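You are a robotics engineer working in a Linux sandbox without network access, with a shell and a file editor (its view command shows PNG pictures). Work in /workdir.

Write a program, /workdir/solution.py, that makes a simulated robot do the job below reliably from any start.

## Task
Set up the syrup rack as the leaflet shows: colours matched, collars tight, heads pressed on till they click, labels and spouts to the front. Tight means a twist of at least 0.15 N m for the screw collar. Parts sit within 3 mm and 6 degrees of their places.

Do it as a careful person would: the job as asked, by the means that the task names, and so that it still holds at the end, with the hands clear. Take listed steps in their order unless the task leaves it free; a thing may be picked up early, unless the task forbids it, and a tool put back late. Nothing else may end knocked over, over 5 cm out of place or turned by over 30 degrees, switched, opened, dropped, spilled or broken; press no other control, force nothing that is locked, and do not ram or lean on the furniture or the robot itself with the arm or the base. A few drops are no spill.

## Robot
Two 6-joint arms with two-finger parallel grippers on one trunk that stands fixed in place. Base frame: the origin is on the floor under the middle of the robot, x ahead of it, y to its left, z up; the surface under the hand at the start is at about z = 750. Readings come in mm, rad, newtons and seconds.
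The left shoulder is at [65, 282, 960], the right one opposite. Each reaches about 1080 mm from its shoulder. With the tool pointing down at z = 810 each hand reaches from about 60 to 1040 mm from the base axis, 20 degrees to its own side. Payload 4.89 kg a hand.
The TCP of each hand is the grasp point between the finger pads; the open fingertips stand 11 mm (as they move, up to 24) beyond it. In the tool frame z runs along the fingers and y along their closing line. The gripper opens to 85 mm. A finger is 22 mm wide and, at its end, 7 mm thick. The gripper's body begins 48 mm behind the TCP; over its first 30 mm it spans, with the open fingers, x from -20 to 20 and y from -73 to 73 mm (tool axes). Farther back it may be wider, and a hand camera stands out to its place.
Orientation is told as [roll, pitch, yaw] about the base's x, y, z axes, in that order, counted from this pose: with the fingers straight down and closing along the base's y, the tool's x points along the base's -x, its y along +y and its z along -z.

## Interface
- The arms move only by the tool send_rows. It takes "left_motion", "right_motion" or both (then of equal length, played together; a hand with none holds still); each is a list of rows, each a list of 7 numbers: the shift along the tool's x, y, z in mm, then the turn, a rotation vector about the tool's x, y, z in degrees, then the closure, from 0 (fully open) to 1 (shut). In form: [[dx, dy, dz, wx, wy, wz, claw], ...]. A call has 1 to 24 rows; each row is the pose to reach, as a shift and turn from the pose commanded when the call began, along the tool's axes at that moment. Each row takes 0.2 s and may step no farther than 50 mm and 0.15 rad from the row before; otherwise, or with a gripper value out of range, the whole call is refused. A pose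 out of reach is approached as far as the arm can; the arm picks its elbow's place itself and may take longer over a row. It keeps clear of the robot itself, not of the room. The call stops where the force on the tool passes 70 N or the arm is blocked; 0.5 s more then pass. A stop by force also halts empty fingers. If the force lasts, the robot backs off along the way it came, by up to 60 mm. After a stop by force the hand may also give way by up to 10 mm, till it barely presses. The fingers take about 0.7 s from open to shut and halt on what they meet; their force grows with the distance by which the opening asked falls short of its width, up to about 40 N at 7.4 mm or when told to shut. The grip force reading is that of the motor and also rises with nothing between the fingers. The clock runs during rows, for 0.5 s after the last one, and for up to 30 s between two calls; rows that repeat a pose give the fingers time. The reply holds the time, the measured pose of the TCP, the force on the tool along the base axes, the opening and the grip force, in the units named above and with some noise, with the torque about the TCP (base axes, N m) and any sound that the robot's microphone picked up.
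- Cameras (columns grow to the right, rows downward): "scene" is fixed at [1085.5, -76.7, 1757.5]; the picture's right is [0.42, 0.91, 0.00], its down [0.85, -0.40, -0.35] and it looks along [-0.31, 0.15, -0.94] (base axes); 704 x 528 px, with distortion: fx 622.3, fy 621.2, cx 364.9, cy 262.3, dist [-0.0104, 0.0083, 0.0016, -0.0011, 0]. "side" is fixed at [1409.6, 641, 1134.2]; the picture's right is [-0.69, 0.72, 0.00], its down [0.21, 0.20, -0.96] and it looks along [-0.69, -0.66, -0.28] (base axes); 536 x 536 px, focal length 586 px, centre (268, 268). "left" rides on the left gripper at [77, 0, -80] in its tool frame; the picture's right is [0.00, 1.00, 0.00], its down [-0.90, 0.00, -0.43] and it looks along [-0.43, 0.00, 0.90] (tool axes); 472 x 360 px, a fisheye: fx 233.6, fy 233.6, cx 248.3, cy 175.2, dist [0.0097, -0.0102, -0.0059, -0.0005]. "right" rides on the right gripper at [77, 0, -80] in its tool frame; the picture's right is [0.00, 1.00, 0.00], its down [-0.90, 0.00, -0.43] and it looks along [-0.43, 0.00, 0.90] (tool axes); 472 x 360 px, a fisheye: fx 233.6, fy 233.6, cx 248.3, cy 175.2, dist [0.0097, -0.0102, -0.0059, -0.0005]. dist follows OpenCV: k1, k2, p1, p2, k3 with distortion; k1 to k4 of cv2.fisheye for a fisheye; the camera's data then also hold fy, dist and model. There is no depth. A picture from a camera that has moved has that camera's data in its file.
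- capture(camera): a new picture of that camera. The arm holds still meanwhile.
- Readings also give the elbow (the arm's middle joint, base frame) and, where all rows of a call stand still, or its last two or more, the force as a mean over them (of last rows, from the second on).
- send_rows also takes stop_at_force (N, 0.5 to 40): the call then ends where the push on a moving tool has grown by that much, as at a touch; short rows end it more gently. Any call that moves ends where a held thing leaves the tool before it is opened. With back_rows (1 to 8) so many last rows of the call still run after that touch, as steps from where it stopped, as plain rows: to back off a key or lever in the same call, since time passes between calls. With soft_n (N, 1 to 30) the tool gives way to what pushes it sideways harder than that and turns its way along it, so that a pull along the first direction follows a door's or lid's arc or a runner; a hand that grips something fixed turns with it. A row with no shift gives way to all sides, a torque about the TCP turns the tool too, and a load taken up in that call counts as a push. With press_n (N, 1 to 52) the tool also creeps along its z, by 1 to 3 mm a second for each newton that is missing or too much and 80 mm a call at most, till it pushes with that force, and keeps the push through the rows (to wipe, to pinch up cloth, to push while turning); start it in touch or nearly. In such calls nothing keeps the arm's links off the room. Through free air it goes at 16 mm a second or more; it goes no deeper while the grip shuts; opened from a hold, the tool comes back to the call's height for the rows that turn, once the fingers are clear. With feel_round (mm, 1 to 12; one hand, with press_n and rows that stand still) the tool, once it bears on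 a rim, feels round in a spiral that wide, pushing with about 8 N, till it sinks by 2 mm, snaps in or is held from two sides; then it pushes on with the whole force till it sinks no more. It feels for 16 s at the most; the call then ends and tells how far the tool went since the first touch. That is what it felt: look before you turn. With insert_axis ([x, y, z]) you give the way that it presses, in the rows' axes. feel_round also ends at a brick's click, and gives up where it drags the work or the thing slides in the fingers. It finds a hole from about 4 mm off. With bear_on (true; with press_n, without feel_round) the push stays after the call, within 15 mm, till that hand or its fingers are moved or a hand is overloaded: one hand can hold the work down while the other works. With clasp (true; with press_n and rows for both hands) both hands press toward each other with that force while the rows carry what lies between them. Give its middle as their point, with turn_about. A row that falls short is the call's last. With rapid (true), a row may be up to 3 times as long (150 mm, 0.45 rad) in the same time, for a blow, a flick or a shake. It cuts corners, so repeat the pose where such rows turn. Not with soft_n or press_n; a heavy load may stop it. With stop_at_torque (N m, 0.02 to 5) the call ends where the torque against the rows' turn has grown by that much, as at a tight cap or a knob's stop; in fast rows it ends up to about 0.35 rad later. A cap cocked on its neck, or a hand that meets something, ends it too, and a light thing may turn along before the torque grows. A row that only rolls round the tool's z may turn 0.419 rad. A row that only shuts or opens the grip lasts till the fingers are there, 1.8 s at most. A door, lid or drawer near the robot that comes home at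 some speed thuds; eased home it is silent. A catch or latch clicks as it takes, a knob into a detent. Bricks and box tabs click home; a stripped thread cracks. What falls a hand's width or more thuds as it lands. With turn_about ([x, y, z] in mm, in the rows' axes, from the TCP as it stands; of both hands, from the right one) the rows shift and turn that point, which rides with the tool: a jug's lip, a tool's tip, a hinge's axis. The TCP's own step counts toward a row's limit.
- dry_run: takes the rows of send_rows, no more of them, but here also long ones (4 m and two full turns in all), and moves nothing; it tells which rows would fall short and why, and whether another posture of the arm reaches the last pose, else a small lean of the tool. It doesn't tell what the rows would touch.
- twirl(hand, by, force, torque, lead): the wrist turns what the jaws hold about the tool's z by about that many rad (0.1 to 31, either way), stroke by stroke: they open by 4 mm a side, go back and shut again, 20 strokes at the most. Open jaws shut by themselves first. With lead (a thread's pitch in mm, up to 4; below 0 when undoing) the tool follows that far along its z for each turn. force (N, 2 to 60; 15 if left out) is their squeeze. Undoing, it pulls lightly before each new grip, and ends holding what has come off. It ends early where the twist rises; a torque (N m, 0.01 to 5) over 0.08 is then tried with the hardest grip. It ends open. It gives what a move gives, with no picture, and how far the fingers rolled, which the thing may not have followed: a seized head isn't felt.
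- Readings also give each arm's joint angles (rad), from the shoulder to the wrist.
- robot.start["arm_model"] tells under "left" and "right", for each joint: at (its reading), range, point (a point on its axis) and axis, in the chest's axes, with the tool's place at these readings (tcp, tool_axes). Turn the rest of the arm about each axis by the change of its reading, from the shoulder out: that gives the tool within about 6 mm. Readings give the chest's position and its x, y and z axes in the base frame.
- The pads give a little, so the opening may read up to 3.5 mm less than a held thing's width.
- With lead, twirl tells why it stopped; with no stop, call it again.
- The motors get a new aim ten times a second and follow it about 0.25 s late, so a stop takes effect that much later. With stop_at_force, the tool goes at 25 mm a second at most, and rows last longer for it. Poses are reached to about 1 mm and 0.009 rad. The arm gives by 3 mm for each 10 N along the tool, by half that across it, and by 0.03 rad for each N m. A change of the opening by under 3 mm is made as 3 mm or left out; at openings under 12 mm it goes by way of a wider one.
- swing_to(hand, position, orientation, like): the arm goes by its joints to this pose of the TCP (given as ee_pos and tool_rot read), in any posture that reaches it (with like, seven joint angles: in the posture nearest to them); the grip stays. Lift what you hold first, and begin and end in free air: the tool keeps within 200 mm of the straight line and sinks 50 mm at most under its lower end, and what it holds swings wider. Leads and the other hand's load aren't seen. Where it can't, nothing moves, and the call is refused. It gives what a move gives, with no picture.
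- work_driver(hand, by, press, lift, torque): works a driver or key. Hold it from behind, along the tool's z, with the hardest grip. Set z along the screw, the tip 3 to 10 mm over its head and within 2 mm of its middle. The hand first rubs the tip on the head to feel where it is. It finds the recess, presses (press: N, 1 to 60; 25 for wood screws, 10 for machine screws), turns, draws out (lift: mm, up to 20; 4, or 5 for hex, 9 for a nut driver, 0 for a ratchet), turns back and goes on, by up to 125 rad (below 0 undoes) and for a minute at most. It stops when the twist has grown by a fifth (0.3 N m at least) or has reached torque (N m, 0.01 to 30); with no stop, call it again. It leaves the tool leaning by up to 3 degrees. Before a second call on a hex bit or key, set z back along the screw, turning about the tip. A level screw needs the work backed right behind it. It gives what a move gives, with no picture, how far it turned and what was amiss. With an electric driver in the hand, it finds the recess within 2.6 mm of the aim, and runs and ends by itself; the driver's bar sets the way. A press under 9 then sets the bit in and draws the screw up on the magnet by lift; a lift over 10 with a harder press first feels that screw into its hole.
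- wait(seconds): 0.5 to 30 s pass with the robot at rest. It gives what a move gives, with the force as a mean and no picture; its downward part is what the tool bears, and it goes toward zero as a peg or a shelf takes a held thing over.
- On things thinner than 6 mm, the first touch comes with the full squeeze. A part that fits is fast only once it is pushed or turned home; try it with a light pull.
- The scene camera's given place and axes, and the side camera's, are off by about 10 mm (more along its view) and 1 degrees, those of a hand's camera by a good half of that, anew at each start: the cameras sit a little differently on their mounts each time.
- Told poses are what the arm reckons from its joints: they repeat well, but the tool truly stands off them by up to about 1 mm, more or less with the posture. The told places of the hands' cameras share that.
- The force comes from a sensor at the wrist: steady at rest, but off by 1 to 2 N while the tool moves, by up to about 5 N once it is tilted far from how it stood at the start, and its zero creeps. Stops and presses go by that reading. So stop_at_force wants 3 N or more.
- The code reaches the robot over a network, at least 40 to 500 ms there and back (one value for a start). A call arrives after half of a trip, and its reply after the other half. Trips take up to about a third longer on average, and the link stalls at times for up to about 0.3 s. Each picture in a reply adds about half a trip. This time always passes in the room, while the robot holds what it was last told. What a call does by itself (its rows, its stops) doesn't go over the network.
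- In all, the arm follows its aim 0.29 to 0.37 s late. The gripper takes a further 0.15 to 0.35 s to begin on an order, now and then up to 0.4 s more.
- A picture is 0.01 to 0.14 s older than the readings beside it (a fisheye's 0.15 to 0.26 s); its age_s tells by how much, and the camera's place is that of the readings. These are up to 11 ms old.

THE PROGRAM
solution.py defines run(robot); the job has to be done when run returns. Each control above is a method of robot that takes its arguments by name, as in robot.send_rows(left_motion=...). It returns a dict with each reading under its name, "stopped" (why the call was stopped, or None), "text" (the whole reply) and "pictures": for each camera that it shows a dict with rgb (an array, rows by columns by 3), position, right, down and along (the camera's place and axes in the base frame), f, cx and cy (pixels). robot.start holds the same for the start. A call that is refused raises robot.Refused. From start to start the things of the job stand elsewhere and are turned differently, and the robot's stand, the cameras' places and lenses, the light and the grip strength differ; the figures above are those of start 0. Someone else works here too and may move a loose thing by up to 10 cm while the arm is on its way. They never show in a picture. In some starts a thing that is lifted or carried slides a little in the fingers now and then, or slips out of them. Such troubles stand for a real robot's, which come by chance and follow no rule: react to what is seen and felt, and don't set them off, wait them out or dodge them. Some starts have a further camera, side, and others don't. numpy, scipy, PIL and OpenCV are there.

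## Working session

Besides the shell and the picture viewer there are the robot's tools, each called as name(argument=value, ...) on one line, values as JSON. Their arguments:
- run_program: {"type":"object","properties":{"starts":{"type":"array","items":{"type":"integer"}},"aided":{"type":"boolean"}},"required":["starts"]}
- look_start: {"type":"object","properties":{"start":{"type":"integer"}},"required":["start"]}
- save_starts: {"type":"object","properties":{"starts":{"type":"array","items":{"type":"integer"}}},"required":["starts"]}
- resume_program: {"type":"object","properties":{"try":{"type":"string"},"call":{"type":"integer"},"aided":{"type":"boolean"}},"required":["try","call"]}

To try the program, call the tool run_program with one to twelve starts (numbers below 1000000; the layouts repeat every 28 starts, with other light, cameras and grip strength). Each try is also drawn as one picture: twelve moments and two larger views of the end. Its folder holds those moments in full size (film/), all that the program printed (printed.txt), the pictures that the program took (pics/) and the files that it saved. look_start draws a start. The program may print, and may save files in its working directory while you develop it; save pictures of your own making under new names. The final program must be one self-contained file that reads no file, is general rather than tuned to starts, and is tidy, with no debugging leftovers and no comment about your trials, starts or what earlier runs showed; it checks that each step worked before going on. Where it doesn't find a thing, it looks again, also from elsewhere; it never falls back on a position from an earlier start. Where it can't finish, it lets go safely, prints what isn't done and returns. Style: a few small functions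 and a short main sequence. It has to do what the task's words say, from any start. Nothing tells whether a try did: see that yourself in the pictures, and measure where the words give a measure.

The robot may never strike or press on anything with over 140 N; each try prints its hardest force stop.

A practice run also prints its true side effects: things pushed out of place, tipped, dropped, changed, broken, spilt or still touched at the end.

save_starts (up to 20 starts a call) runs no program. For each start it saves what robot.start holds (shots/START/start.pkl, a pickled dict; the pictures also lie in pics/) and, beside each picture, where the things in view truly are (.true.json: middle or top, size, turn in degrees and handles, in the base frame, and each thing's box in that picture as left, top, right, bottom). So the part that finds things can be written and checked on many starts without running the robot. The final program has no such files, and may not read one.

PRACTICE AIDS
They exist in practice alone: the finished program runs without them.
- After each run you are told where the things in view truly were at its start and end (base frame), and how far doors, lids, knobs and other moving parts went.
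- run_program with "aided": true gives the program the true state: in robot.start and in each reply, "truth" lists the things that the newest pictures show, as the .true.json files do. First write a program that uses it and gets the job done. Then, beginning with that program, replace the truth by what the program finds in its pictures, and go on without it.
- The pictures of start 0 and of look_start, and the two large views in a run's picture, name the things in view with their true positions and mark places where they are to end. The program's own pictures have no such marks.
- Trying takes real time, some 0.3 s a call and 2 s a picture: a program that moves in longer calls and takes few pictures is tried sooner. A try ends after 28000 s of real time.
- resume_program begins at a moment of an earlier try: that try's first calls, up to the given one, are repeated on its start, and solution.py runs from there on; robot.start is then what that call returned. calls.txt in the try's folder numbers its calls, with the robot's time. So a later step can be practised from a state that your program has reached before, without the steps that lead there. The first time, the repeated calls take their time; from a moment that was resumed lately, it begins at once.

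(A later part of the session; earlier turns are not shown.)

run_program(starts=[1101,1102,1104,1105,1108,1109,1110,1112,1116,1120,1121,1122], aided=true)

```text
start 1101: the program ran to its end; ended at 1044 s after 413 calls; force stops 0; side effects: none; picture: runs/030_start1101/film.png
truly, at the start (base frame, mm): syrup rack middle [699.0, 42.0, 768.0], turned -115.0 degrees; vanilla flask middle [779.0, -213.0, 825.0], turned 56.0 degrees; cream pump middle [645.0, 310.0, 840.0], turned 90.0 degrees; caramel flask middle [633.0, -239.0, 825.0], turned 65.0 degrees; orange pump middle [645.0, 382.0, 840.0], turned 90.0 degrees; mint flask middle [720.0, -133.0, 825.0], turned -157.0 degrees; green pump middle [645.0, 238.0, 840.0], turned 90.0 degrees; screw collar middle [824.0, 252.0, 766.0], turned -18.0 degrees; cream pump head middle [744.0, 382.0, 768.0], turned 90.0 degrees; screw collar middle [815.0, 310.0, 766.0], turned 90.0 degrees; orange pump head middle [744.0, 238.0, 768.0], turned 90.0 degrees; screw collar middle [815.0, 382.0, 766.0], turned 90.0 degrees; green pump head middle [744.0, 310.0, 768.0], turned 90.0 degrees; leaflet middle [440.0, 50.0, 883.0], turned 90.0 degrees; coffee cup middle [413.0, 334.0, 784.0], turned -175.0 degrees; wide draining board middle [730.0, 310.0, 814.0], turned 90.0 degrees
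truly, at the end (base frame, mm): syrup rack middle [699.0, 42.0, 768.0], turned -115.0 degrees; vanilla flask middle [730.0, 108.0, 827.0], turned -113.0 degrees; cream pump middle [730.0, 108.0, 858.0], turned -24.0 degrees; caramel flask middle [700.0, 42.0, 827.0], turned -115.0 degrees; orange pump middle [700.0, 43.0, 858.0], turned -30.0 degrees; mint flask middle [669.0, -22.0, 827.0], turned -114.0 degrees; green pump middle [669.0, -22.0, 858.0], turned -31.0 degrees; screw collar middle [669.0, -22.0, 892.0], turned 38.0 degrees; cream pump head middle [717.0, 114.0, 939.0], turned -114.0 degrees; screw collar middle [700.0, 42.0, 892.0], turned 136.0 degrees; orange pump head middle [688.0, 49.0, 939.0], turned -116.0 degrees; screw collar middle [730.0, 108.0, 892.0], turned 142.0 degrees; green pump head middle [657.0, -17.0, 939.0], turned -115.0 degrees; saucer middle [406.0, 512.0, 761.0], turned -81.0 degrees; coffee cup middle [413.0, 334.0, 784.0], turned -175.0 degrees; wooden tray middle [402.0, -332.0, 757.0], turned 89.0 degrees

start 1102: the program ran to its end; ended at 1758 s after 573 calls; force stops 0; side effects: none; picture: runs/030_start1102/film.png
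truly, at the start (base frame, mm): syrup rack middle [850.0, 93.0, 768.0], turned 37.0 degrees; vanilla flask middle [923.0, -77.0, 823.0], turned 141.0 degrees; cream pump middle [745.0, 360.0, 840.0], turned 90.0 degrees; caramel flask middle [959.0, -187.0, 825.0], turned -99.0 degrees; orange pump middle [745.0, 432.0, 840.0], turned 90.0 degrees; mint flask middle [827.0, -287.0, 775.0], turned -177.0 degrees; green pump middle [745.0, 288.0, 840.0], turned 90.0 degrees; screw collar middle [915.0, 288.0, 766.0], turned 90.0 degrees; cream pump head middle [844.0, 432.0, 768.0], turned 90.0 degrees; screw collar middle [915.0, 360.0, 766.0], turned 90.0 degrees; orange pump head middle [844.0, 288.0, 768.0], turned 90.0 degrees; screw collar middle [915.0, 432.0, 766.0], turned 90.0 degrees; green pump head middle [836.0, 354.0, 768.0], turned -22.0 degrees; coffee cup middle [518.0, 381.0, 784.0], turned -179.0 degrees; leaflet middle [571.0, 99.0, 883.0], turned 88.0 degrees; cloth napkin middle [385.0, 429.0, 752.0], its own corners [[336.0, 490.0, 751.0], [330.0, 476.0, 753.0], [335.0, 478.0, 753.0], [336.0, 483.0, 755.0]], 28% lying open
truly, at the end (base frame, mm): syrup rack middle [735.0, 59.0, 768.0], turned 90.0 degrees; vanilla flask middle [735.0, -12.0, 827.0], turned 90.0 degrees; cream pump middle [735.0, -12.0, 858.0], turned 175.0 degrees; caramel flask middle [735.0, 59.0, 827.0], turned 91.0 degrees; orange pump middle [735.0, 59.0, 858.0], turned -162.0 degrees; mint flask middle [734.0, 131.0, 827.0], turned 91.0 degrees; green pump middle [734.0, 131.0, 858.0], turned 176.0 degrees; screw collar middle [696.0, 208.0, 760.0], turned 175.0 degrees; cream pump head middle [749.0, -13.0, 939.0], turned 88.0 degrees; screw collar middle [735.0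, 59.0, 892.0], turned -29.0 degrees; orange pump head middle [749.0, 59.0, 939.0], turned 89.0 degrees; screw collar middle [735.0, -12.0, 892.0], turned -17.0 degrees; green pump head middle [836.0, 354.0, 768.0], turned -22.0 degrees; saucer middle [521.0, 566.0, 761.0], turned -62.0 degrees; coffee cup middle [518.0, 381.0, 784.0], turned -179.0 degrees; cloth napkin middle [385.0, 429.0, 752.0], its own corners [[336.0, 490.0, 751.0], [330.0, 476.0, 753.0], [335.0, 478.0, 753.0], [336.0, 483.0, 755.0]], 28% lying open
103 Setback: the rack slipped out of the fingers.
356 Setback: the collar slipped out of the fingers.
393 Setback: the collar has to be taken anew.
393 Setback: no hand has a free grip on the collar.
405 Setback: no hand has a free grip on the collar.
416 Setback: no hand has a free grip on the collar.
427 Setback: no hand has a free grip on the collar.
439 Setback: no hand has a free grip on the collar.
450 Setback: no hand has a free grip on the collar.
461 Setback: no hand has a free grip on the collar.
473 Setback: no hand has a free grip on the collar.
484 Setback: no hand has a free grip on the collar.
495 Setback: no hand has a free grip on the collar.
495 Not done: the green set, from its collar on.

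start 1104: the program ran to its end; ended at 4492 s after 1431 calls; force stops 0; side effects: syrup head vanilla on the floor; picture: runs/030_start1104/film.png
truly, at the start (base frame, mm): syrup rack middle [716.0, 62.0, 768.0], turned 174.0 degrees; vanilla flask middle [592.0, -323.0, 775.0], turned -125.0 degrees; cream pump middle [645.0, 310.0, 840.0], turned 90.0 degrees; caramel flask middle [711.0, -148.0, 825.0], turned -142.0 degrees; orange pump middle [645.0, 382.0, 840.0], turned 90.0 degrees; mint flask middle [746.0, -333.0, 775.0], turned 95.0 degrees; green pump middle [645.0, 238.0, 840.0], turned 90.0 degrees; screw collar middle [815.0, 238.0, 766.0], turned 90.0 degrees; cream pump head middle [718.0, 370.0, 768.0], turned -108.0 degrees; screw collar middle [815.0, 310.0, 766.0], turned 90.0 degrees; orange pump head middle [744.0, 238.0, 768.0], turned 90.0 degrees; screw collar middle [815.0, 382.0, 766.0], turned 90.0 degrees; green pump head middle [744.0, 310.0, 768.0], turned 90.0 degrees; leaflet middle [457.0, 20.0, 883.0], turned 87.0 degrees; coffee cup middle [415.0, 338.0, 784.0], turned 175.0 degrees; wide draining board middle [730.0, 310.0, 814.0], turned 90.0 degrees
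truly, at the end (base frame, mm): syrup rack middle [716.0, 62.0, 768.0], turned 174.0 degrees; vanilla flask middle [787.0, 54.0, 827.0], turned 175.0 degrees; cream pump middle [787.0, 54.0, 858.0], turned -93.0 degrees; caramel flask middle [715.0, 61.0, 827.0], turned 174.0 degrees; orange pump middle [716.0, 62.0, 858.0], turned -112.0 degrees; mint flask middle [644.0, 68.0, 827.0], turned 175.0 degrees; green pump middle [645.0, 68.0, 858.0], turned -102.0 degrees; screw collar middle [644.0, 68.0, 892.0], turned 66.0 degrees; cream pump head middle [840.0, 238.0, 9.0], turned 110.0 degrees; screw collar middle [715.0, 61.0, 892.0], turned 96.0 degrees; orange pump head middle [717.0, 75.0, 939.0], turned 174.0 degrees; screw collar middle [787.0, 54.0, 892.0], turned 157.0 degrees; green pump head middle [646.0, 81.0, 939.0], turned 173.0 degrees; saucer middle [455.0, 516.0, 761.0], turned -117.0 degrees; coffee cup middle [415.0, 338.0, 784.0], turned 175.0 degrees; wooden tray middle [429.0, -369.0, 757.0], turned 92.0 degrees
214 Setback: the collar slipped out of the fingers.
380 Setback: there is nothing under the collar.
445 Setback: the cream head has shifted.
456 Setback: the cream head slipped out of the fingers.
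521 Setback: the cream head is nowhere to be seen.
586 Setback: the cream head is nowhere to be seen.
651 Setback: the cream head is nowhere to be seen.
716 Setback: the cream head is nowhere to be seen.
781 Setback: the cream head is nowhere to be seen.
846 Setback: the cream head is nowhere to be seen.
911 Setback: the cream head is nowhere to be seen.
976 Setback: the cream head is nowhere to be seen.
1041 Setback: the cream head is nowhere to be seen.
1117 Setback: the cream head is nowhere to be seen.
1121 Setback: the orange head has shifted.
1153 Setback: the green head has shifted.
1166 Setback: the green head slipped out of the fingers.
1204 Setback: the green head has to be taken anew.
1231 Setback: the green head has to be taken anew.
1258 Setback: the green head has to be taken anew.
1277 Setback: the green head slipped out of the fingers.
1319 Setback: the green head has to be taken anew.
1338 Setback: the fingers did not get the green head.
1363 Setback: the green head has to be taken anew.
1392 Setback: the green head has to be taken anew.
1429 Not done: the cream set, from its head on.

start 1105: the program ran to its end; ended at 2434 s after 781 calls; force stops 0; side effects: none; picture: runs/030_start1105/film.png
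truly, at the start (base frame, mm): syrup rack middle [746.0, 8.0, 768.0], turned 163.0 degrees; vanilla flask middle [854.0, -238.0, 825.0], turned 76.0 degrees; cream pump middle [645.0, 260.0, 840.0], turned 90.0 degrees; caramel flask middle [622.0, -276.0, 825.0], turned -131.0 degrees; orange pump middle [645.0, 332.0, 840.0], turned 90.0 degrees; mint flask middle [741.0, -278.0, 825.0], turned 29.0 degrees; green pump middle [645.0, 188.0, 840.0], turned 90.0 degrees; screw collar middle [815.0, 188.0, 766.0], turned 90.0 degrees; cream pump head middle [744.0, 332.0, 768.0], turned 90.0 degrees; screw collar middle [815.0, 260.0, 766.0], turned 90.0 degrees; orange pump head middle [744.0, 188.0, 768.0], turned 90.0 degrees; screw collar middle [831.0, 342.0, 766.0], turned 133.0 degrees; green pump head middle [751.0, 271.0, 768.0], turned 138.0 degrees; leaflet middle [462.0, -22.0, 883.0], turned 94.0 degrees; coffee cup middle [394.0, 286.0, 784.0], turned -175.0 degrees; narrow draining board middle [724.0, -229.0, 753.0], turned 90.0 degrees
truly, at the end (base frame, mm): syrup rack middle [730.0, 26.0, 768.0], turned 163.0 degrees; vanilla flask middle [799.0, 5.0, 827.0], turned 163.0 degrees; cream pump middle [799.0, 5.0, 858.0], turned 106.0 degrees; caramel flask middle [730.0, 26.0, 827.0], turned 164.0 degrees; orange pump middle [730.0, 25.0, 858.0], turned 136.0 degrees; mint flask middle [662.0, 49.0, 827.0], turned 162.0 degrees; green pump middle [662.0, 50.0, 858.0], turned -112.0 degrees; screw collar middle [665.0, 127.0, 760.0], turned 140.0 degrees; cream pump head middle [803.0, 18.0, 939.0], turned 162.0 degrees; screw collar middle [799.0, 5.0, 892.0], turned 66.0 degrees; orange pump head middle [734.0, 39.0, 939.0], turned 164.0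 degrees; screw collar middle [730.0, 26.0, 892.0], turned 107.0 degrees; green pump head middle [546.0, 498.0, 762.0], turned 4.0 degrees; saucer middle [423.0, 453.0, 761.0], turned -103.0 degrees; wooden tray middle [435.0, -426.0, 757.0], turned 90.0 degrees; coffee cup middle [394.0, 286.0, 784.0], turned -175.0 degrees
104 Setback: the green flask slipped out of the fingers.
160 Setback: the orange pump slipped out of the fingers.
199 Setback: the orange flask is not where it was.
409 Setback: the collar slipped out of the fingers.
437 Setback: the collar has to be taken anew.
452 Setback: the collar has to be taken anew.
452 Setback: no hand has a free grip on the collar.
462 Setback: no hand has a free grip on the collar.
473 Setback: no hand has a free grip on the collar.
485 Setback: no hand has a free grip on the collar.
496 Setback: no hand has a free grip on the collar.
508 Setback: no hand has a free grip on the collar.
519 Setback: no hand has a free grip on the collar.
531 Setback: no hand has a free grip on the collar.
542 Setback: no hand has a free grip on the collar.
542 Not done: the green set, from its collar on.
554 Setback: the cream head slipped out of the fingers.
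592 Setback: the cream head has to be taken anew.
619 Setback: the cream head has to be taken anew.
639 Setback: the cream head slipped out of the fingers.
665 Setback: the cream head has to be taken anew.
695 Setback: the cream head has to be taken anew.

start 1108: the program ran to its end; ended at 1636 s after 591 calls; force stops 0; side effects: none; picture: runs/030_start1108/film.png
truly, at the start (base frame, mm): syrup rack middle [734.0, -29.0, 768.0], turned -141.0 degrees; vanilla flask middle [850.0, -297.0, 825.0], turned 103.0 degrees; cream pump middle [645.0, 260.0, 840.0], turned 90.0 degrees; caramel flask middle [611.0, -297.0, 825.0], turned -151.0 degrees; orange pump middle [645.0, 332.0, 840.0], turned 90.0 degrees; mint flask middle [716.0, -264.0, 825.0], turned 115.0 degrees; green pump middle [645.0, 188.0, 840.0], turned 90.0 degrees; screw collar middle [815.0, 188.0, 766.0], turned 90.0 degrees; cream pump head middle [724.0, 339.0, 768.0], turned 46.0 degrees; screw collar middle [815.0, 260.0, 766.0], turned 90.0 degrees; orange pump head middle [744.0, 188.0, 768.0], turned 90.0 degrees; screw collar middle [805.0, 344.0, 766.0], turned 10.0 degrees; green pump head middle [744.0, 260.0, 768.0], turned 90.0 degrees; wide draining board middle [730.0, 260.0, 814.0], turned 90.0 degrees; leaflet middle [454.0, -29.0, 883.0], turned 91.0 degrees; coffee cup middle [416.0, 290.0, 784.0], turned -180.0 degrees
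truly, at the end (base frame, mm): syrup rack middle [734.0, -29.0, 768.0], turned -141.0 degrees; vanilla flask middle [790.0, 16.0, 827.0], turned -141.0 degrees; cream pump middle [790.0, 16.0, 858.0], turned -46.0 degrees; caramel flask middle [735.0, -29.0, 827.0], turned -140.0 degrees; orange pump middle [734.0, -29.0, 858.0], turned -49.0 degrees; mint flask middle [678.0, -74.0, 827.0], turned -141.0 degrees; green pump middle [678.0, -74.0, 858.0], turned -65.0 degrees; screw collar middle [735.0, -29.0, 892.0], turned 117.0 degrees; cream pump head middle [782.0, 27.0, 939.0], turned -142.0 degrees; screw collar middle [790.0, 16.0, 892.0], turned 120.0 degrees; orange pump head middle [726.0, -18.0, 939.0], turned -143.0 degrees; screw collar middle [678.0, -74.0, 892.0], turned 34.0 degrees; green pump head middle [670.0, -64.0, 939.0], turned -141.0 degrees; saucer middle [466.0, 474.0, 761.0], turned -102.0 degrees; wooden tray middle [380.0, -422.0, 757.0], turned 94.0 degrees; coffee cup middle [416.0, 290.0, 784.0], turned -180.0 degrees
124 Setback: the orange pump is not where it was.
254 Setback: the fingers did not get the collar.
334 Setback: the cream head slipped out of the fingers.
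360 Setback: the cream head has to be taken anew.
384 Setback: the fingers did not get the cream head.
411 Setback: the cream head has to be taken anew.
535 Setback: the green head slipped out of the fingers.

start 1109: the program ran to its end; ended at 2504 s after 869 calls; force stops 0; side effects: none; picture: runs/030_start1109/film.png
truly, at the start (base frame, mm): syrup rack middle [778.0, -39.0, 768.0], turned -166.0 degrees; vanilla flask middle [854.0, -260.0, 825.0], turned -142.0 degrees; cream pump middle [695.0, 210.0, 840.0], turned 90.0 degrees; caramel flask middle [686.0, -243.0, 825.0], turned -54.0 degrees; orange pump middle [695.0, 282.0, 840.0], turned 90.0 degrees; mint flask middle [767.0, -237.0, 825.0], turned -1.0 degrees; green pump middle [695.0, 138.0, 840.0], turned 90.0 degrees; screw collar middle [875.0, 136.0, 766.0], turned 127.0 degrees; cream pump head middle [794.0, 282.0, 768.0], turned 90.0 degrees; screw collar middle [865.0, 210.0, 766.0], turned 90.0 degrees; orange pump head middle [794.0, 138.0, 768.0], turned 90.0 degrees; screw collar middle [865.0, 282.0, 766.0], turned 90.0 degrees; green pump head middle [792.0, 198.0, 768.0], turned -46.0 degrees; coffee cup middle [490.0, 237.0, 784.0], turned -174.0 degrees; leaflet middle [490.0, -50.0, 883.0], turned 90.0 degrees; saucer middle [523.0, 417.0, 761.0], turned -96.0 degrees
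truly, at the end (base frame, mm): syrup rack middle [739.0, -23.0, 768.0], turned -154.0 degrees; vanilla flask middle [804.0, 8.0, 827.0], turned -156.0 degrees; cream pump middle [804.0, 8.0, 858.0], turned 99.0 degrees; caramel flask middle [739.0, -23.0, 827.0], turned -153.0 degrees; orange pump middle [739.0, -23.0, 858.0], turned -69.0 degrees; mint flask middle [675.0, -54.0, 827.0], turned -154.0 degrees; green pump middle [674.0, -54.0, 858.0], turned -62.0 degrees; screw collar middle [739.0, -23.0, 892.0], turned 138.0 degrees; cream pump head middle [798.0, 21.0, 939.0], turned -154.0 degrees; screw collar middle [675.0, -54.0, 892.0], turned -163.0 degrees; orange pump head middle [733.0, -11.0, 939.0], turned -154.0 degrees; screw collar middle [804.0, 8.0, 892.0], turned 98.0 degrees; green pump head middle [598.0, 142.0, 762.0], turned 18.0 degrees; wooden tray middle [458.0, -446.0, 757.0], turned 82.0 degrees; saucer middle [523.0, 417.0, 761.0], turned -96.0 degrees
313 Setback: the collar slipped out of the fingers.
371 Setback: the collar has to be taken anew.
395 Setback: the collar has to be taken anew.
448 Setback: the cream head slipped out of the fingers.
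560 Setback: the cream head has to be taken anew.
579 Setback: the fingers did not get the cream head.
608 Setback: the cream head has to be taken anew.
636 Setback: the cream head has to be taken anew.
733 Setback: the green head slipped out of the fingers.
756 Setback: no hand has a free grip on the green head.
767 Setback: no hand has a free grip on the green head.
778 Setback: no hand has a free grip on the green head.
789 Setback: no hand has a free grip on the green head.
800 Setback: no hand has a free grip on the green head.
812 Setback: no hand has a free grip on the green head.
823 Setback: no hand has a free grip on the green head.
834 Setback: no hand has a free grip on the green head.
845 Setback: no hand has a free grip on the green head.
856 Setback: no hand has a free grip on the green head.
867 Setback: no hand has a free grip on the green head.
867 Not done: the green set, from its head on.

start 1110: the program ran to its end; ended at 2465 s after 961 calls; force stops 0; side effects: none; picture: runs/030_start1110/film.png
truly, at the start (base frame, mm): syrup rack middle [713.0, 69.0, 768.0], turned -178.0 degrees; vanilla flask middle [752.0, -283.0, 825.0], turned 85.0 degrees; cream pump middle [645.0, 260.0, 840.0], turned 90.0 degrees; caramel flask middle [594.0, -263.0, 825.0], turned 66.0 degrees; orange pump middle [645.0, 332.0, 840.0], turned 90.0 degrees; mint flask middle [725.0, -200.0, 825.0], turned 9.0 degrees; green pump middle [645.0, 188.0, 840.0], turned 90.0 degrees; screw collar middle [815.0, 188.0, 766.0], turned 90.0 degrees; cream pump head middle [746.0, 345.0, 768.0], turned -130.0 degrees; screw collar middle [815.0, 260.0, 766.0], turned 90.0 degrees; orange pump head middle [759.0, 193.0, 768.0], turned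 145.0 degrees; screw collar middle [811.0, 319.0, 766.0], turned -33.0 degrees; green pump head middle [735.0, 266.0, 768.0], turned -142.0 degrees; narrow draining board middle [719.0, -244.0, 753.0], turned 93.0 degrees; wide draining board middle [730.0, 260.0, 814.0], turned 90.0 degrees; leaflet middle [440.0, 0.0, 883.0], turned 90.0 degrees
truly, at the end (base frame, mm): syrup rack middle [713.0, 69.0, 768.0], turned -178.0 degrees; vanilla flask middle [785.0, 71.0, 827.0], turned -178.0 degrees; cream pump middle [785.0, 71.0, 858.0], turned -163.0 degrees; caramel flask middle [713.0, 69.0, 827.0], turned -175.0 degrees; orange pump middle [713.0, 69.0, 858.0], turned -83.0 degrees; mint flask middle [641.0, 65.0, 827.0], turned -178.0 degrees; green pump middle [641.0, 66.0, 858.0], turned -93.0 degrees; screw collar middle [641.0, 65.0, 892.0], turned 75.0 degrees; cream pump head middle [785.0, 85.0, 939.0], turned -179.0 degrees; screw collar middle [713.0, 69.0, 892.0], turned 116.0 degrees; orange pump head middle [712.0, 83.0, 939.0], turned -178.0 degrees; screw collar middle [785.0, 71.0, 892.0], turned -161.0 degrees; green pump head middle [641.0, 79.0, 939.0], turned -179.0 degrees; saucer middle [467.0, 482.0, 761.0], turned -57.0 degrees; wooden tray middle [372.0, -396.0, 757.0], turned 86.0 degrees; coffee cup middle [416.0, 288.0, 784.0], turned 175.0 degrees
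107 Setback: the cream pump slipped out of the fingers.
143 Setback: the cream pump has to be taken anew.
222 Setback: the collar slipped out of the fingers.
242 Setback: the cream flask is not where it was.
406 Setback: the collar has shifted.
549 Setback: the fingers did not get the cream head.
605 Setback: the cream head has to be taken anew.
654 Setback: the orange head is not where it was.
669 Setback: the fingers did not get the orange head.
699 Setback: the orange head has to be taken anew.
756 Setback: the green head has shifted.
912 Setback: the green head does not go into its place.

start 1112: the program ran to its end; ended at 2292 s after 814 calls; force stops 0; side effects: none; picture: runs/030_start1112/film.png
truly, at the start (base frame, mm): syrup rack middle [723.0, -64.0, 768.0], turned 129.0 degrees; vanilla flask middle [707.0, -260.0, 825.0], turned 13.0 degrees; cream pump middle [645.0, 210.0, 840.0], turned 90.0 degrees; caramel flask middle [607.0, -272.0, 825.0], turned 95.0 degrees; orange pump middle [645.0, 282.0, 840.0], turned 90.0 degrees; mint flask middle [697.0, -336.0, 825.0], turned -115.0 degrees; green pump middle [645.0, 138.0, 840.0], turned 90.0 degrees; screw collar middle [815.0, 138.0, 766.0], turned 90.0 degrees; cream pump head middle [744.0, 282.0, 768.0], turned 90.0 degrees; screw collar middle [815.0, 210.0, 766.0], turned 90.0 degrees; orange pump head middle [747.0, 150.0, 768.0], turned -137.0 degrees; screw collar middle [815.0, 282.0, 766.0], turned 90.0 degrees; green pump head middle [744.0, 210.0, 768.0], turned 90.0 degrees; coffee cup middle [416.0, 238.0, 784.0], turned 175.0 degrees; leaflet middle [440.0, -50.0, 883.0], turned 90.0 degrees; narrow draining board middle [702.0, -312.0, 753.0],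 turned 95.0 degrees
truly, at the end (base frame, mm): syrup rack middle [684.0, -48.0, 768.0], turned 129.0 degrees; vanilla flask middle [730.0, -104.0, 827.0], turned 129.0 degrees; cream pump middle [730.0, -104.0, 858.0], turned 90.0 degrees; caramel flask middle [684.0, -48.0, 827.0], turned 130.0 degrees; orange pump middle [684.0, -47.0, 858.0], turned -162.0 degrees; mint flask middle [640.0, 8.0, 827.0], turned 129.0 degrees; green pump middle [639.0, 8.0, 858.0], turned -137.0 degrees; screw collar middle [684.0, -48.0, 892.0], turned -151.0 degrees; cream pump head middle [741.0, -96.0, 939.0], turned 126.0 degrees; screw collar middle [730.0, -104.0, 892.0], turned 22.0 degrees; orange pump head middle [695.0, -39.0, 939.0], turned 128.0 degrees; screw collar middle [640.0, 8.0, 892.0], turned 170.0 degrees; green pump head middle [650.0, 16.0, 939.0], turned 127.0 degrees; wooden tray middle [383.0, -461.0, 757.0], turned 94.0 degrees; saucer middle [415.0, 404.0, 761.0], turned -80.0 degrees; coffee cup middle [416.0, 238.0, 784.0], turned 175.0 degrees
351 Setback: the collar slipped out of the fingers.
377 Setback: the collar has to be taken anew.
484 Setback: the orange head slipped out of the fingers.
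514 Setback: the orange head has to be taken anew.
544 Setback: the orange head has to be taken anew.
590 Setback: the fingers did not get the green head.
613 Setback: the green head slipped out of the fingers.
685 Setback: the green head has to be taken anew.
713 Setback: the green head has to be taken anew.
739 Setback: the green head has to be taken anew.
767 Setback: the green head has to be taken anew.

start 1116: the program ran to its end; ended at 4742 s after 1468 calls; force stops 0; side effects: none; picture: runs/030_start1116/film.png
truly, at the start (base frame, mm): syrup rack middle [731.0, -18.0, 768.0], turned -166.0 degrees; vanilla flask middle [662.0, -333.0, 825.0], turned 73.0 degrees; cream pump middle [695.0, 210.0, 840.0], turned 90.0 degrees; caramel flask middle [678.0, -228.0, 825.0], turned -143.0 degrees; orange pump middle [695.0, 282.0, 840.0], turned 90.0 degrees; mint flask middle [746.0, -311.0, 825.0], turned 76.0 degrees; green pump middle [695.0, 138.0, 840.0], turned 90.0 degrees; screw collar middle [865.0, 138.0, 766.0], turned 90.0 degrees; cream pump head middle [794.0, 282.0, 768.0], turned 90.0 degrees; screw collar middle [862.0, 195.0, 766.0], turned 171.0 degrees; orange pump head middle [805.0, 140.0, 768.0], turned 111.0 degrees; screw collar middle [865.0, 282.0, 766.0], turned 90.0 degrees; green pump head middle [794.0, 213.0, 768.0], turned -101.0 degrees; leaflet middle [490.0, -50.0, 883.0], turned 90.0 degrees; coffee cup middle [489.0, 236.0, 784.0], turned -176.0 degrees; saucer middle [463.0, 421.0, 761.0], turned -74.0 degrees
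truly, at the end (base frame, mm): syrup rack middle [731.0, -18.0, 768.0], turned -166.0 degrees; vanilla flask middle [801.0, -1.0, 827.0], turned -165.0 degrees; cream pump middle [800.0, -1.0, 858.0], turned 83.0 degrees; caramel flask middle [731.0, -18.0, 827.0], turned -166.0 degrees; orange pump middle [751.0, 425.0, 759.0], turned -114.0 degrees; mint flask middle [661.0, -35.0, 827.0], turned -165.0 degrees; green pump middle [661.0, -35.0, 858.0], turned -66.0 degrees; screw collar middle [891.0, 144.0, 766.0], turned 68.0 degrees; cream pump head middle [700.0, 274.0, 768.0], turned 127.0 degrees; screw collar middle [801.0, -1.0, 892.0], turned 164.0 degrees; orange pump head middle [824.0, 192.0, 768.0], turned -102.0 degrees; screw collar middle [661.0, -35.0, 892.0], turned 83.0 degrees; green pump head middle [658.0, -21.0, 939.0], turned -166.0 degrees; saucer middle [463.0, 421.0, 761.0], turned -74.0 degrees; wooden tray middle [465.0, -449.0, 757.0], turned 101.0 degrees
125 Setback: the orange pump is not where it was.
149 Setback: the orange pump slipped out of the fingers.
189 Setback: the orange pump is nowhere to be seen.
243 Setback: the orange pump is nowhere to be seen.
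285 Setback: the orange pump is nowhere to be seen.
339 Setback: the orange pump is nowhere to be seen.
381 Setback: the orange pump is nowhere to be seen.
433 Setback: the orange pump is nowhere to be seen.
475 Setback: the orange pump is nowhere to be seen.
517 Setback: the orange pump is nowhere to be seen.
559 Setback: the orange pump is nowhere to be seen.
613 Setback: the orange pump is nowhere to be seen.
631 Not done: the orange set, from its pump on.
782 Setback: the cream head slipped out of the fingers.
883 Setback: the collar is not where it was.
899 Setback: the cream head has to be taken anew.
1002 Setback: the fingers did not get the cream head.
1020 Setback: the fingers did not get the cream head.
1036 Setback: the fingers did not get the cream head.
1056 Setback: the fingers did not get the cream head.
1072 Setback: the fingers did not get the cream head.
1091 Setback: the fingers did not get the cream head.
1107 Setback: the fingers did not get the cream head.
1128 Setback: the fingers did not get the cream head.
1220 Setback: the cream head is not where it was.
1224 Setback: the green head is not where it was.
1241 Setback: the fingers did not get the green head.
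1264 Setback: the green head slipped out of the fingers.
1340 Setback: the fingers did not get the green head.
1365 Setback: the green head has to be taken anew.
1390 Setback: the green head has to be taken anew.
1419 Setback: the green head has to be taken anew.
1466 Not done: the cream set, from its head on.

start 1120: the program ran to its end; ended at 1776 s after 684 calls; force stops 0; side effects: cup was pushed out of place; picture: runs/030_start1120/film.png
truly, at the start (base frame, mm): syrup rack middle [838.0, -17.0, 768.0], turned 161.0 degrees; vanilla flask middle [895.0, -273.0, 825.0], turned 0.0 degrees; cream pump middle [745.0, 260.0, 840.0], turned 90.0 degrees; caramel flask middle [638.0, -237.0, 817.0], turned 85.0 degrees; orange pump middle [745.0, 332.0, 840.0], turned 90.0 degrees; mint flask middle [809.0, -236.0, 825.0], turned 16.0 degrees; green pump middle [745.0, 188.0, 840.0], turned 90.0 degrees; screw collar middle [915.0, 188.0, 766.0], turned 90.0 degrees; cream pump head middle [844.0, 332.0, 768.0], turned 90.0 degrees; screw collar middle [915.0, 260.0, 766.0], turned 90.0 degrees; orange pump head middle [844.0, 188.0, 768.0], turned 90.0 degrees; screw collar middle [915.0, 332.0, 766.0], turned 90.0 degrees; green pump head middle [844.0, 260.0, 768.0], turned 90.0 degrees; wide draining board middle [830.0, 260.0, 814.0], turned 90.0 degrees; coffee cup middle [520.0, 290.0, 784.0], turned 178.0 degrees; leaflet middle [546.0, -7.0, 883.0], turned 89.0 degrees
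truly, at the end (base frame, mm): syrup rack middle [765.0, -30.0, 768.0], turned -127.0 degrees; vanilla flask middle [808.0, 27.0, 827.0], turned -127.0 degrees; cream pump middle [809.0, 27.0, 858.0], turned 88.0 degrees; caramel flask middle [766.0, -30.0, 827.0], turned -127.0 degrees; orange pump middle [766.0, -30.0, 858.0], turned 56.0 degrees; mint flask middle [723.0, -88.0, 827.0], turned -126.0 degrees; green pump middle [723.0, -89.0, 858.0], turned 19.0 degrees; screw collar middle [723.0, -88.0, 892.0], turned 134.0 degrees; cream pump head middle [798.0, 35.0, 939.0], turned -127.0 degrees; screw collar middle [766.0, -30.0, 892.0], turned 135.0 degrees; orange pump head middle [755.0, -22.0, 939.0], turned -128.0 degrees; screw collar middle [808.0, 27.0, 892.0], turned 121.0 degrees; green pump head middle [712.0, -80.0, 939.0], turned -126.0 degrees; saucer middle [564.0, 453.0, 761.0], turned -79.0 degrees; wooden tray middle [518.0, -391.0, 757.0], turned 91.0 degrees; cloth napkin middle [385.0, 329.0, 752.0], its own corners [[336.0, 390.0, 751.0], [330.0, 376.0, 753.0], [335.0, 378.0, 753.0], [336.0, 383.0, 755.0]], 28% lying open
356 Setback: the cream head slipped out of the fingers.
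392 Setback: the cream head has to be taken anew.
409 Setback: the cream head has to be taken anew.
427 Setback: the fingers did not get the cream head.
452 Setback: the cream head has to be taken anew.
481 Setback: the cream head has to be taken anew.
510 Setback: the cream head has to be taken anew.
539 Setback: the cream head has to be taken anew.
591 Setback: the orange head is not where it was.

start 1121: the program ran to its end; ended at 1153 s after 391 calls; force stops 0; side effects: none; picture: runs/030_start1121/film.png
truly, at the start (base frame, mm): syrup rack middle [711.0, -6.0, 768.0], turned -96.0 degrees; vanilla flask middle [833.0, -224.0, 825.0], turned 63.0 degrees; cream pump middle [645.0, 260.0, 840.0], turned 90.0 degrees; caramel flask middle [610.0, -302.0, 825.0], turned 121.0 degrees; orange pump middle [645.0, 332.0, 840.0], turned 90.0 degrees; mint flask middle [721.0, -214.0, 825.0], turned -95.0 degrees; green pump middle [645.0, 188.0, 840.0], turned 90.0 degrees; screw collar middle [815.0, 188.0, 766.0], turned 90.0 degrees; cream pump head middle [744.0, 332.0, 768.0], turned 90.0 degrees; screw collar middle [815.0, 260.0, 766.0], turned 90.0 degrees; orange pump head middle [756.0, 185.0, 768.0], turned 7.0 degrees; screw collar middle [806.0, 320.0, 766.0], turned -72.0 degrees; green pump head middle [744.0, 260.0, 768.0], turned 90.0 degrees; wide draining board middle [730.0, 260.0, 814.0], turned 90.0 degrees; coffee cup middle [473.0, 287.0, 784.0], turned -175.0 degrees; leaflet middle [440.0, 0.0, 883.0], turned 90.0 degrees
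truly, at the end (base frame, mm): syrup rack middle [711.0, -6.0, 768.0], turned -96.0 degrees; vanilla flask middle [719.0, 65.0, 827.0], turned -95.0 degrees; cream pump middle [719.0, 65.0, 858.0], turned -3.0 degrees; caramel flask middle [712.0, -6.0, 827.0], turned -95.0 degrees; orange pump middle [712.0, -6.0, 858.0], turned 6.0 degrees; mint flask middle [703.0, -79.0, 827.0], turned -95.0 degrees; green pump middle [703.0, -79.0, 858.0], turned 24.0 degrees; screw collar middle [703.0, -79.0, 892.0], turned 166.0 degrees; cream pump head middle [706.0, 66.0, 939.0], turned -94.0 degrees; screw collar middle [712.0, -6.0, 892.0], turned 164.0 degrees; orange pump head middle [698.0, -4.0, 939.0], turned -98.0 degrees; screw collar middle [719.0, 65.0, 892.0], turned 29.0 degrees; green pump head middle [690.0, -77.0, 939.0], turned -95.0 degrees; saucer middle [432.0, 475.0, 761.0], turned -91.0 degrees; wooden tray middle [415.0, -400.0, 757.0], turned 97.0 degrees; coffee cup middle [473.0, 287.0, 784.0], turned -175.0 degrees
294 Setback: the orange head slipped out of the fingers.
320 Setback: the orange head has to be taken anew.

start 1122: the program ran to its end; ended at 6661 s after 1956 calls; force stops 0; side effects: none; picture: runs/030_start1122/film.png
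truly, at the start (base frame, mm): syrup rack middle [725.0, 120.0, 768.0], turned -151.0 degrees; vanilla flask middle [718.0, -178.0, 825.0], turned 66.0 degrees; cream pump middle [645.0, 360.0, 840.0], turned 90.0 degrees; caramel flask middle [596.0, -136.0, 825.0], turned 58.0 degrees; orange pump middle [645.0, 432.0, 840.0], turned 90.0 degrees; mint flask middle [721.0, -88.0, 825.0], turned -16.0 degrees; green pump middle [645.0, 288.0, 840.0], turned 90.0 degrees; screw collar middle [815.0, 288.0, 766.0], turned 90.0 degrees; cream pump head middle [744.0, 432.0, 768.0], turned 90.0 degrees; screw collar middle [815.0, 360.0, 766.0], turned 90.0 degrees; orange pump head middle [744.0, 288.0, 768.0], turned 90.0 degrees; screw collar middle [815.0, 432.0, 766.0], turned 90.0 degrees; green pump head middle [741.0, 366.0, 768.0], turned -147.0 degrees; wide draining board middle [730.0, 360.0, 814.0], turned 90.0 degrees; leaflet middle [440.0, 100.0, 883.0], turned 90.0 degrees; narrow draining board middle [714.0, -140.0, 753.0], turned 92.0 degrees
truly, at the end (base frame, mm): syrup rack middle [686.0, 81.0, 768.0], turned -151.0 degrees; vanilla flask middle [749.0, 116.0, 827.0], turned -149.0 degrees; cream pump middle [749.0, 116.0, 858.0], turned -30.0 degrees; caramel flask middle [686.0, 82.0, 827.0], turned -152.0 degrees; orange pump middle [646.0, 451.0, 840.0], turned 90.0 degrees; mint flask middle [622.0, 46.0, 827.0], turned -151.0 degrees; green pump middle [642.0, 308.0, 840.0], turned 89.0 degrees; screw collar middle [813.0, 303.0, 766.0], turned 89.0 degrees; cream pump head middle [755.0, 347.0, 782.0], turned 85.0 degrees; screw collar middle [815.0, 374.0, 766.0], turned 89.0 degrees; orange pump head middle [742.0, 304.0, 768.0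], turned 88.0 degrees; screw collar middle [749.0, 116.0, 892.0], turned 122.0 degrees; green pump head middle [741.0, 383.0, 768.0], turned -149.0 degrees; coffee cup middle [468.0, 383.0, 784.0], turned 177.0 degrees; saucer middle [486.0, 570.0, 761.0], turned -68.0 degrees; cloth napkin middle [285.0, 429.0, 752.0], its own corners [[236.0, 490.0, 751.0], [230.0, 476.0, 753.0], [235.0, 478.0, 753.0], [236.0, 483.0, 755.0]], 28% lying open
123 Setback: the cream pump slipped out of the fingers.
163 Setback: the cream pump has to be taken anew.
193 Setback: the orange pump is not where it was.
245 Setback: the orange pump is nowhere to be seen.
314 Setback: the orange pump is nowhere to be seen.
385 Setback: the orange pump is nowhere to be seen.
454 Setback: the orange pump is nowhere to be seen.
523 Setback: the orange pump is nowhere to be seen.
591 Setback: the orange pump is nowhere to be seen.
659 Setback: the orange pump is nowhere to be seen.
729 Setback: the orange pump is nowhere to be seen.
795 Setback: the orange pump is nowhere to be seen.
864 Setback: the orange pump is nowhere to be seen.
933 Setback: the orange pump is nowhere to be seen.
937 Setback: the green pump is not where it was.
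1006 Setback: the green pump is nowhere to be seen.
1061 Setback: the green pump is nowhere to be seen.
1117 Setback: the green pump is nowhere to be seen.
1180 Setback: the green pump is nowhere to be seen.
1233 Setback: the green pump is nowhere to be seen.
1288 Setback: the green pump is nowhere to be seen.
1342 Setback: the green pump is nowhere to be seen.
1430 Setback: the green pump is nowhere to be seen.
1493 Setback: the green pump is nowhere to be seen.
1534 Setback: the green pump is nowhere to be seen.
1598 Setback: the green pump is nowhere to be seen.
1598 Not done: the orange set, from its pump on.
1598 Not done: the green set, from its pump on.
1600 Setback: the collar is not where it was.
1638 Setback: the cream head is not where it was.
1662 Setback: the cream head slipped out of the fingers.
1729 Setback: the cream head is nowhere to be seen.
1812 Setback: the cream head is not where it was.
1876 Setback: no hand has a free grip on the cream head.
1887 Setback: no hand has a free grip on the cream head.
1898 Setback: no hand has a free grip on the cream head.
1909 Setback: no hand has a free grip on the cream head.
1920 Setback: no hand has a free grip on the cream head.
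1931 Setback: no hand has a free grip on the cream head.
1943 Setback: no hand has a free grip on the cream head.
1954 Setback: no hand has a free grip on the cream head.
1954 Not done: the cream set, from its head on.
```

```bash
cd /workdir && for s in 1120 1122 1110 1108; do echo "== $s"; grep -E '!!|STAGED|PRINT' runs/030_start$s/trace.txt | grep -v -E "nowhere|free grip" | sed -e 's/  */ /g; s/PRINT Setback: //' | cut -c1-170 | head -32; done
```

```text
== 1120
262 !! MOVED screw collar2 [807. 31. 906.] -> [808. 29. 896.] yaw -40.0 -40.0 tilt 1 0 in tool [ 2.4 -0.3 17. ] [ 0.2 0.3 27. ]
352 STAGED drop of cream head
355 !! MOVED cream pump head [821. 272. 965.] -> [770. 334. 770.] yaw 37.0 138.0 tilt 17 85 in tool [12.3 -6.3 20.5] [-62.1 -8.2 218.8]
356 the cream head slipped out of the fingers.
392 the cream head has to be taken anew.
400 !! MOVED cream pump head [770. 334. 770.] -> [769. 338. 770.] yaw 139.0 135.0 tilt 85 86 in tool [-3.8 -6.6 18.3] [ -5.7 -11.8 20.1]
400 !! MOVED orange pump head [844. 188. 768.] -> [843. 192. 768.] yaw 90.0 90.0 tilt 0 0
400 !! MOVED wide draining board [830. 260. 814.] -> [829. 264. 814.] yaw 90.0 90.0 tilt 0 0 in tool [ 40.9 49.8 -58. ] [ 39. 44.4 -56.4]
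402 !! MOVED orange pump head [842. 194. 768.] -> [812. 244. 768.] yaw 89.0 87.0 tilt 0 17
402 !! MOVED wide draining board [829. 266. 814.] -> [811. 314. 814.] yaw 89.0 78.0 tilt 0 0 in tool [ 51.6 44.5 -35.4] [ -65. -109.9 130.9]
404 !! MOVED cream pump head [652. 301. 973.] -> [605. 308. 808.] yaw 177.0 -130.0 tilt 119 67 in tool [ -5.7 -11.8 21.1] [ -6.3 -11.5 11.9]
404 !! MOVED coffee cup [520. 290. 784.] -> [522. 292. 788.] yaw 178.0 179.0 tilt 0 6
407 !! MOVED coffee cup [524. 293. 789.] -> [524. 285. 802.] yaw -179.0 -174.0 tilt 9 45 in tool [-29.9 -84.7 40.3] [-58.7 -80. 4.3]
408 !! MOVED cream pump head [603. 310. 773.] -> [576. 297. 759.] yaw -134.0 -37.0 tilt 63 76 in tool [ -5.3 -10.4 7.8] [-15.5 -33.1 29.5]
408 !! MOVED coffee cup [524. 285. 802.] -> [481. 274. 787.] yaw -174.0 -155.0 tilt 45 9 in tool [-58.7 -80. 4.3] [ -70.5 -118.6 28. ]
409 !! MOVED coffee cup [481. 274. 787.] -> [487. 269. 784.] yaw -155.0 -147.0 tilt 9 0
409 the cream head has to be taken anew.
427 the fingers did not get the cream head.
444 !! MOVED cream pump head [576. 297. 759.] -> [575. 300. 759.] yaw -37.0 -39.0 tilt 76 77 in tool [12.9 -3.2 27.7] [13.7 -0.1 27.4]
452 the cream head has to be taken anew.
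473 !! MOVED cream pump head [614. 322. 759.] -> [611. 323. 759.] yaw 19.0 14.0 tilt 76 77 in tool [-13.6 3.1 27.4] [-14. -0.2 27.1]
481 the cream head has to be taken anew.
510 the cream head has to be taken anew.
539 the cream head has to be taken anew.
591 the orange head is not where it was.
== 1122
118 STAGED drop of cream pump
122 !! MOVED cream pump [ 708. 257. 1029.] -> [675. 176. 760.] yaw -175.0 147.0 tilt 0 85 in tool [ 0.2 -0.3 66.8] [ 47.5 -70.8 336.6]
123 the cream pump slipped out of the fingers.
155 !! MOVED cream pump [675. 176. 760.] -> [658. 184. 760.] yaw 147.0 167.0 tilt 85 85 in tool [31.5 33.9 25.1] [43.3 20.1 20.8]
155 !! MOVED orange pump [645. 432. 840.] -> [646. 451. 840.] yaw 90.0 90.0 tilt 0 0
155 !! MOVED green pump [645. 288. 840.] -> [642. 308. 840.] yaw 90.0 89.0 tilt 0 0
155 !! MOVED screw collar0 [815. 288. 766.] -> [813. 303. 766.] yaw 90.0 89.0 tilt 0 0
155 !! MOVED cream pump head [744. 432. 768.] -> [746. 449. 768.] yaw 90.0 88.0 tilt 0 0
155 !! MOVED screw collar1 [815. 360. 766.] -> [815. 374. 766.] yaw 90.0 89.0 tilt 0 0
155 !! MOVED orange pump head [744. 288. 768.] -> [742. 304. 768.] yaw 90.0 88.0 tilt 0 0
155 !! MOVED screw collar2 [815. 432. 766.] -> [817. 446. 766.] yaw 90.0 88.0 tilt 0 0
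155 !! MOVED green pump head [741. 366. 768.] -> [741. 383. 768.] yaw -147.0 -149.0 tilt 0 0
155 !! MOVED wide draining board [730. 360. 814.] -> [730. 377. 814.] yaw 90.0 88.0 tilt 0 0
163 the cream pump has to be taken anew.
193 the orange pump is not where it was.
937 the green pump is not where it was.
1598 PRINT Not done: the orange set, from its pump on.
1598 PRINT Not done: the green set, from its pump on.
1600 the collar is not where it was.
1638 the cream head is not where it was.
1657 STAGED drop of cream head
1661 !! MOVED cream pump head [747. 323. 979.] -> [755. 347. 782.] yaw -14.0 85.0 tilt 4 94 in tool [12.3 -6.9 23.1] [-17.8 14.6 218.2]
1662 the cream head slipped out of the fingers.
1812 the cream head is not where it was.
1954 PRINT Not done: the cream set, from its head on.
== 1110
103 STAGED drop of cream pump
106 !! MOVED cream pump [ 691. 214. 1033.] -> [839. 221. 766.] yaw 140.0 -122.0 tilt 6 95 in tool [ 0.1 0.2 67.3] [-140.6 106. 316.8]
106 !! MOVED orange pump head [760. 193. 768.] -> [760. 198. 766.] yaw 145.0 141.0 tilt 0 22
107 !! MOVED orange pump head [760. 198. 766.] -> [763. 196. 766.] yaw 141.0 141.0 tilt 22 21
107 the cream pump slipped out of the fingers.
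142 !! MOVED cream pump [ 666. -154. 766.] -> [ 665. -155. 761.] yaw -64.0 -25.0 tilt 95 88 in tool [18.6 -0.2 21.3] [19.1 -0. 26.5]
143 the cream pump has to be taken anew.
218 STAGED drop of collar
221 !! MOVED screw collar1 [818. 260. 766.] -> [823. 264. 766.] yaw 90.0 97.0 tilt 0 0
221 !! MOVED orange pump head [764. 196. 766.] -> [760. 201. 765.] yaw 141.0 165.0 tilt 21 76
221 !! MOVED screw collar2 [795. 224. 958.] -> [806. 220. 766.] yaw -96.0 -76.0 tilt 9 0 in tool [ 2. 0.8 17.3] [ -1. -21. 208.4]
222 the collar slipped out of the fingers.
242 the cream flask is not where it was.
394 !! MOVED screw collar2 [788. 74. 908.] -> [785. 71. 892.] yaw 101.0 -148.0 tilt 17 0 in tool [2.2 0.6 4.9] [-0.1 -0.6 18.8]
406 the collar has shifted.
530 !! MOVED screw collar0 [645. 67. 906.] -> [641. 67. 896.] yaw -90.0 -98.0 tilt 0 0 in tool [ 2.9 -0.4 17.6] [-0.9 -1.5 27.6]
545 !! MOVED cream pump head [749. 345. 768.] -> [792. 278. 765.] yaw -130.0 167.0 tilt 0 76 in tool [-12.9 6.8 82.2] [ 64.6 -11.6 25.4]
549 the fingers did not get the cream head.
603 !! MOVED saucer [460. 484. 761.] -> [463. 488. 772.] yaw -73.0 -71.0 tilt 0 19
605 !! MOVED saucer [463. 488. 772.] -> [467. 482. 761.] yaw -71.0 -57.0 tilt 19 0
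605 the cream head has to be taken anew.
654 the orange head is not where it was.
667 !! MOVED green pump head [738. 266. 768.] -> [736. 270. 766.] yaw -142.0 -143.0 tilt 0 21 in tool [-7.7 68.1 70.7] [-9. 72.8 25.2]
669 the fingers did not get the orange head.
699 the orange head has to be taken anew.
756 the green head has shifted.
912 the green head does not go into its place.
== 1108
124 the orange pump is not where it was.
249 !! MOVED screw collar2 [805. 344. 766.] -> [828. 246. 766.] yaw 10.0 18.0 tilt 0 0 in tool [ 0.9 -1.8 76.7] [ 47.3 -91. 16.5]
254 the fingers did not get the collar.
330 STAGED drop of cream head
333 !! MOVED cream pump head [778. 313. 948.] -> [733. 278. 768.] yaw 62.0 -105.0 tilt 5 180 in tool [-14.3 3. 14.2] [-86. -68.3 173.7]
334 the cream head slipped out of the fingers.
359 !! MOVED cream pump head [782. 465. 763.] -> [786. 467. 760.] yaw -27.0 -147.0 tilt 93 94 in tool [ -6.4 -13.3 28.1] [ -5.7 -17.5 31.4]
360 the cream head has to be taken anew.
382 !! MOVED cream pump head [786. 467. 760.] -> [800. 466. 763.] yaw -147.0 -165.0 tilt 94 92 in tool [-4.2 -1.4 21. ] [-5.4 12.3 31.7]
383 !! MOVED cream pump head [800. 466. 763.] -> [803. 463. 759.] yaw -165.0 143.0 tilt 92 76 in tool [-5.4 12.3 31.7] [-6.4 13.9 37.1]
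384 the fingers did not get the cream head.
411 the cream head has to be taken anew.
531 STAGED drop of green head
534 !! MOVED green pump head [744. 131. 980.] -> [574. -70. 762.] yaw 140.0 -106.0 tilt 1 0 in tool [10.2 6.8 21.8] [-226. -119. 234.4]
535 the green head slipped out of the fingers.
```

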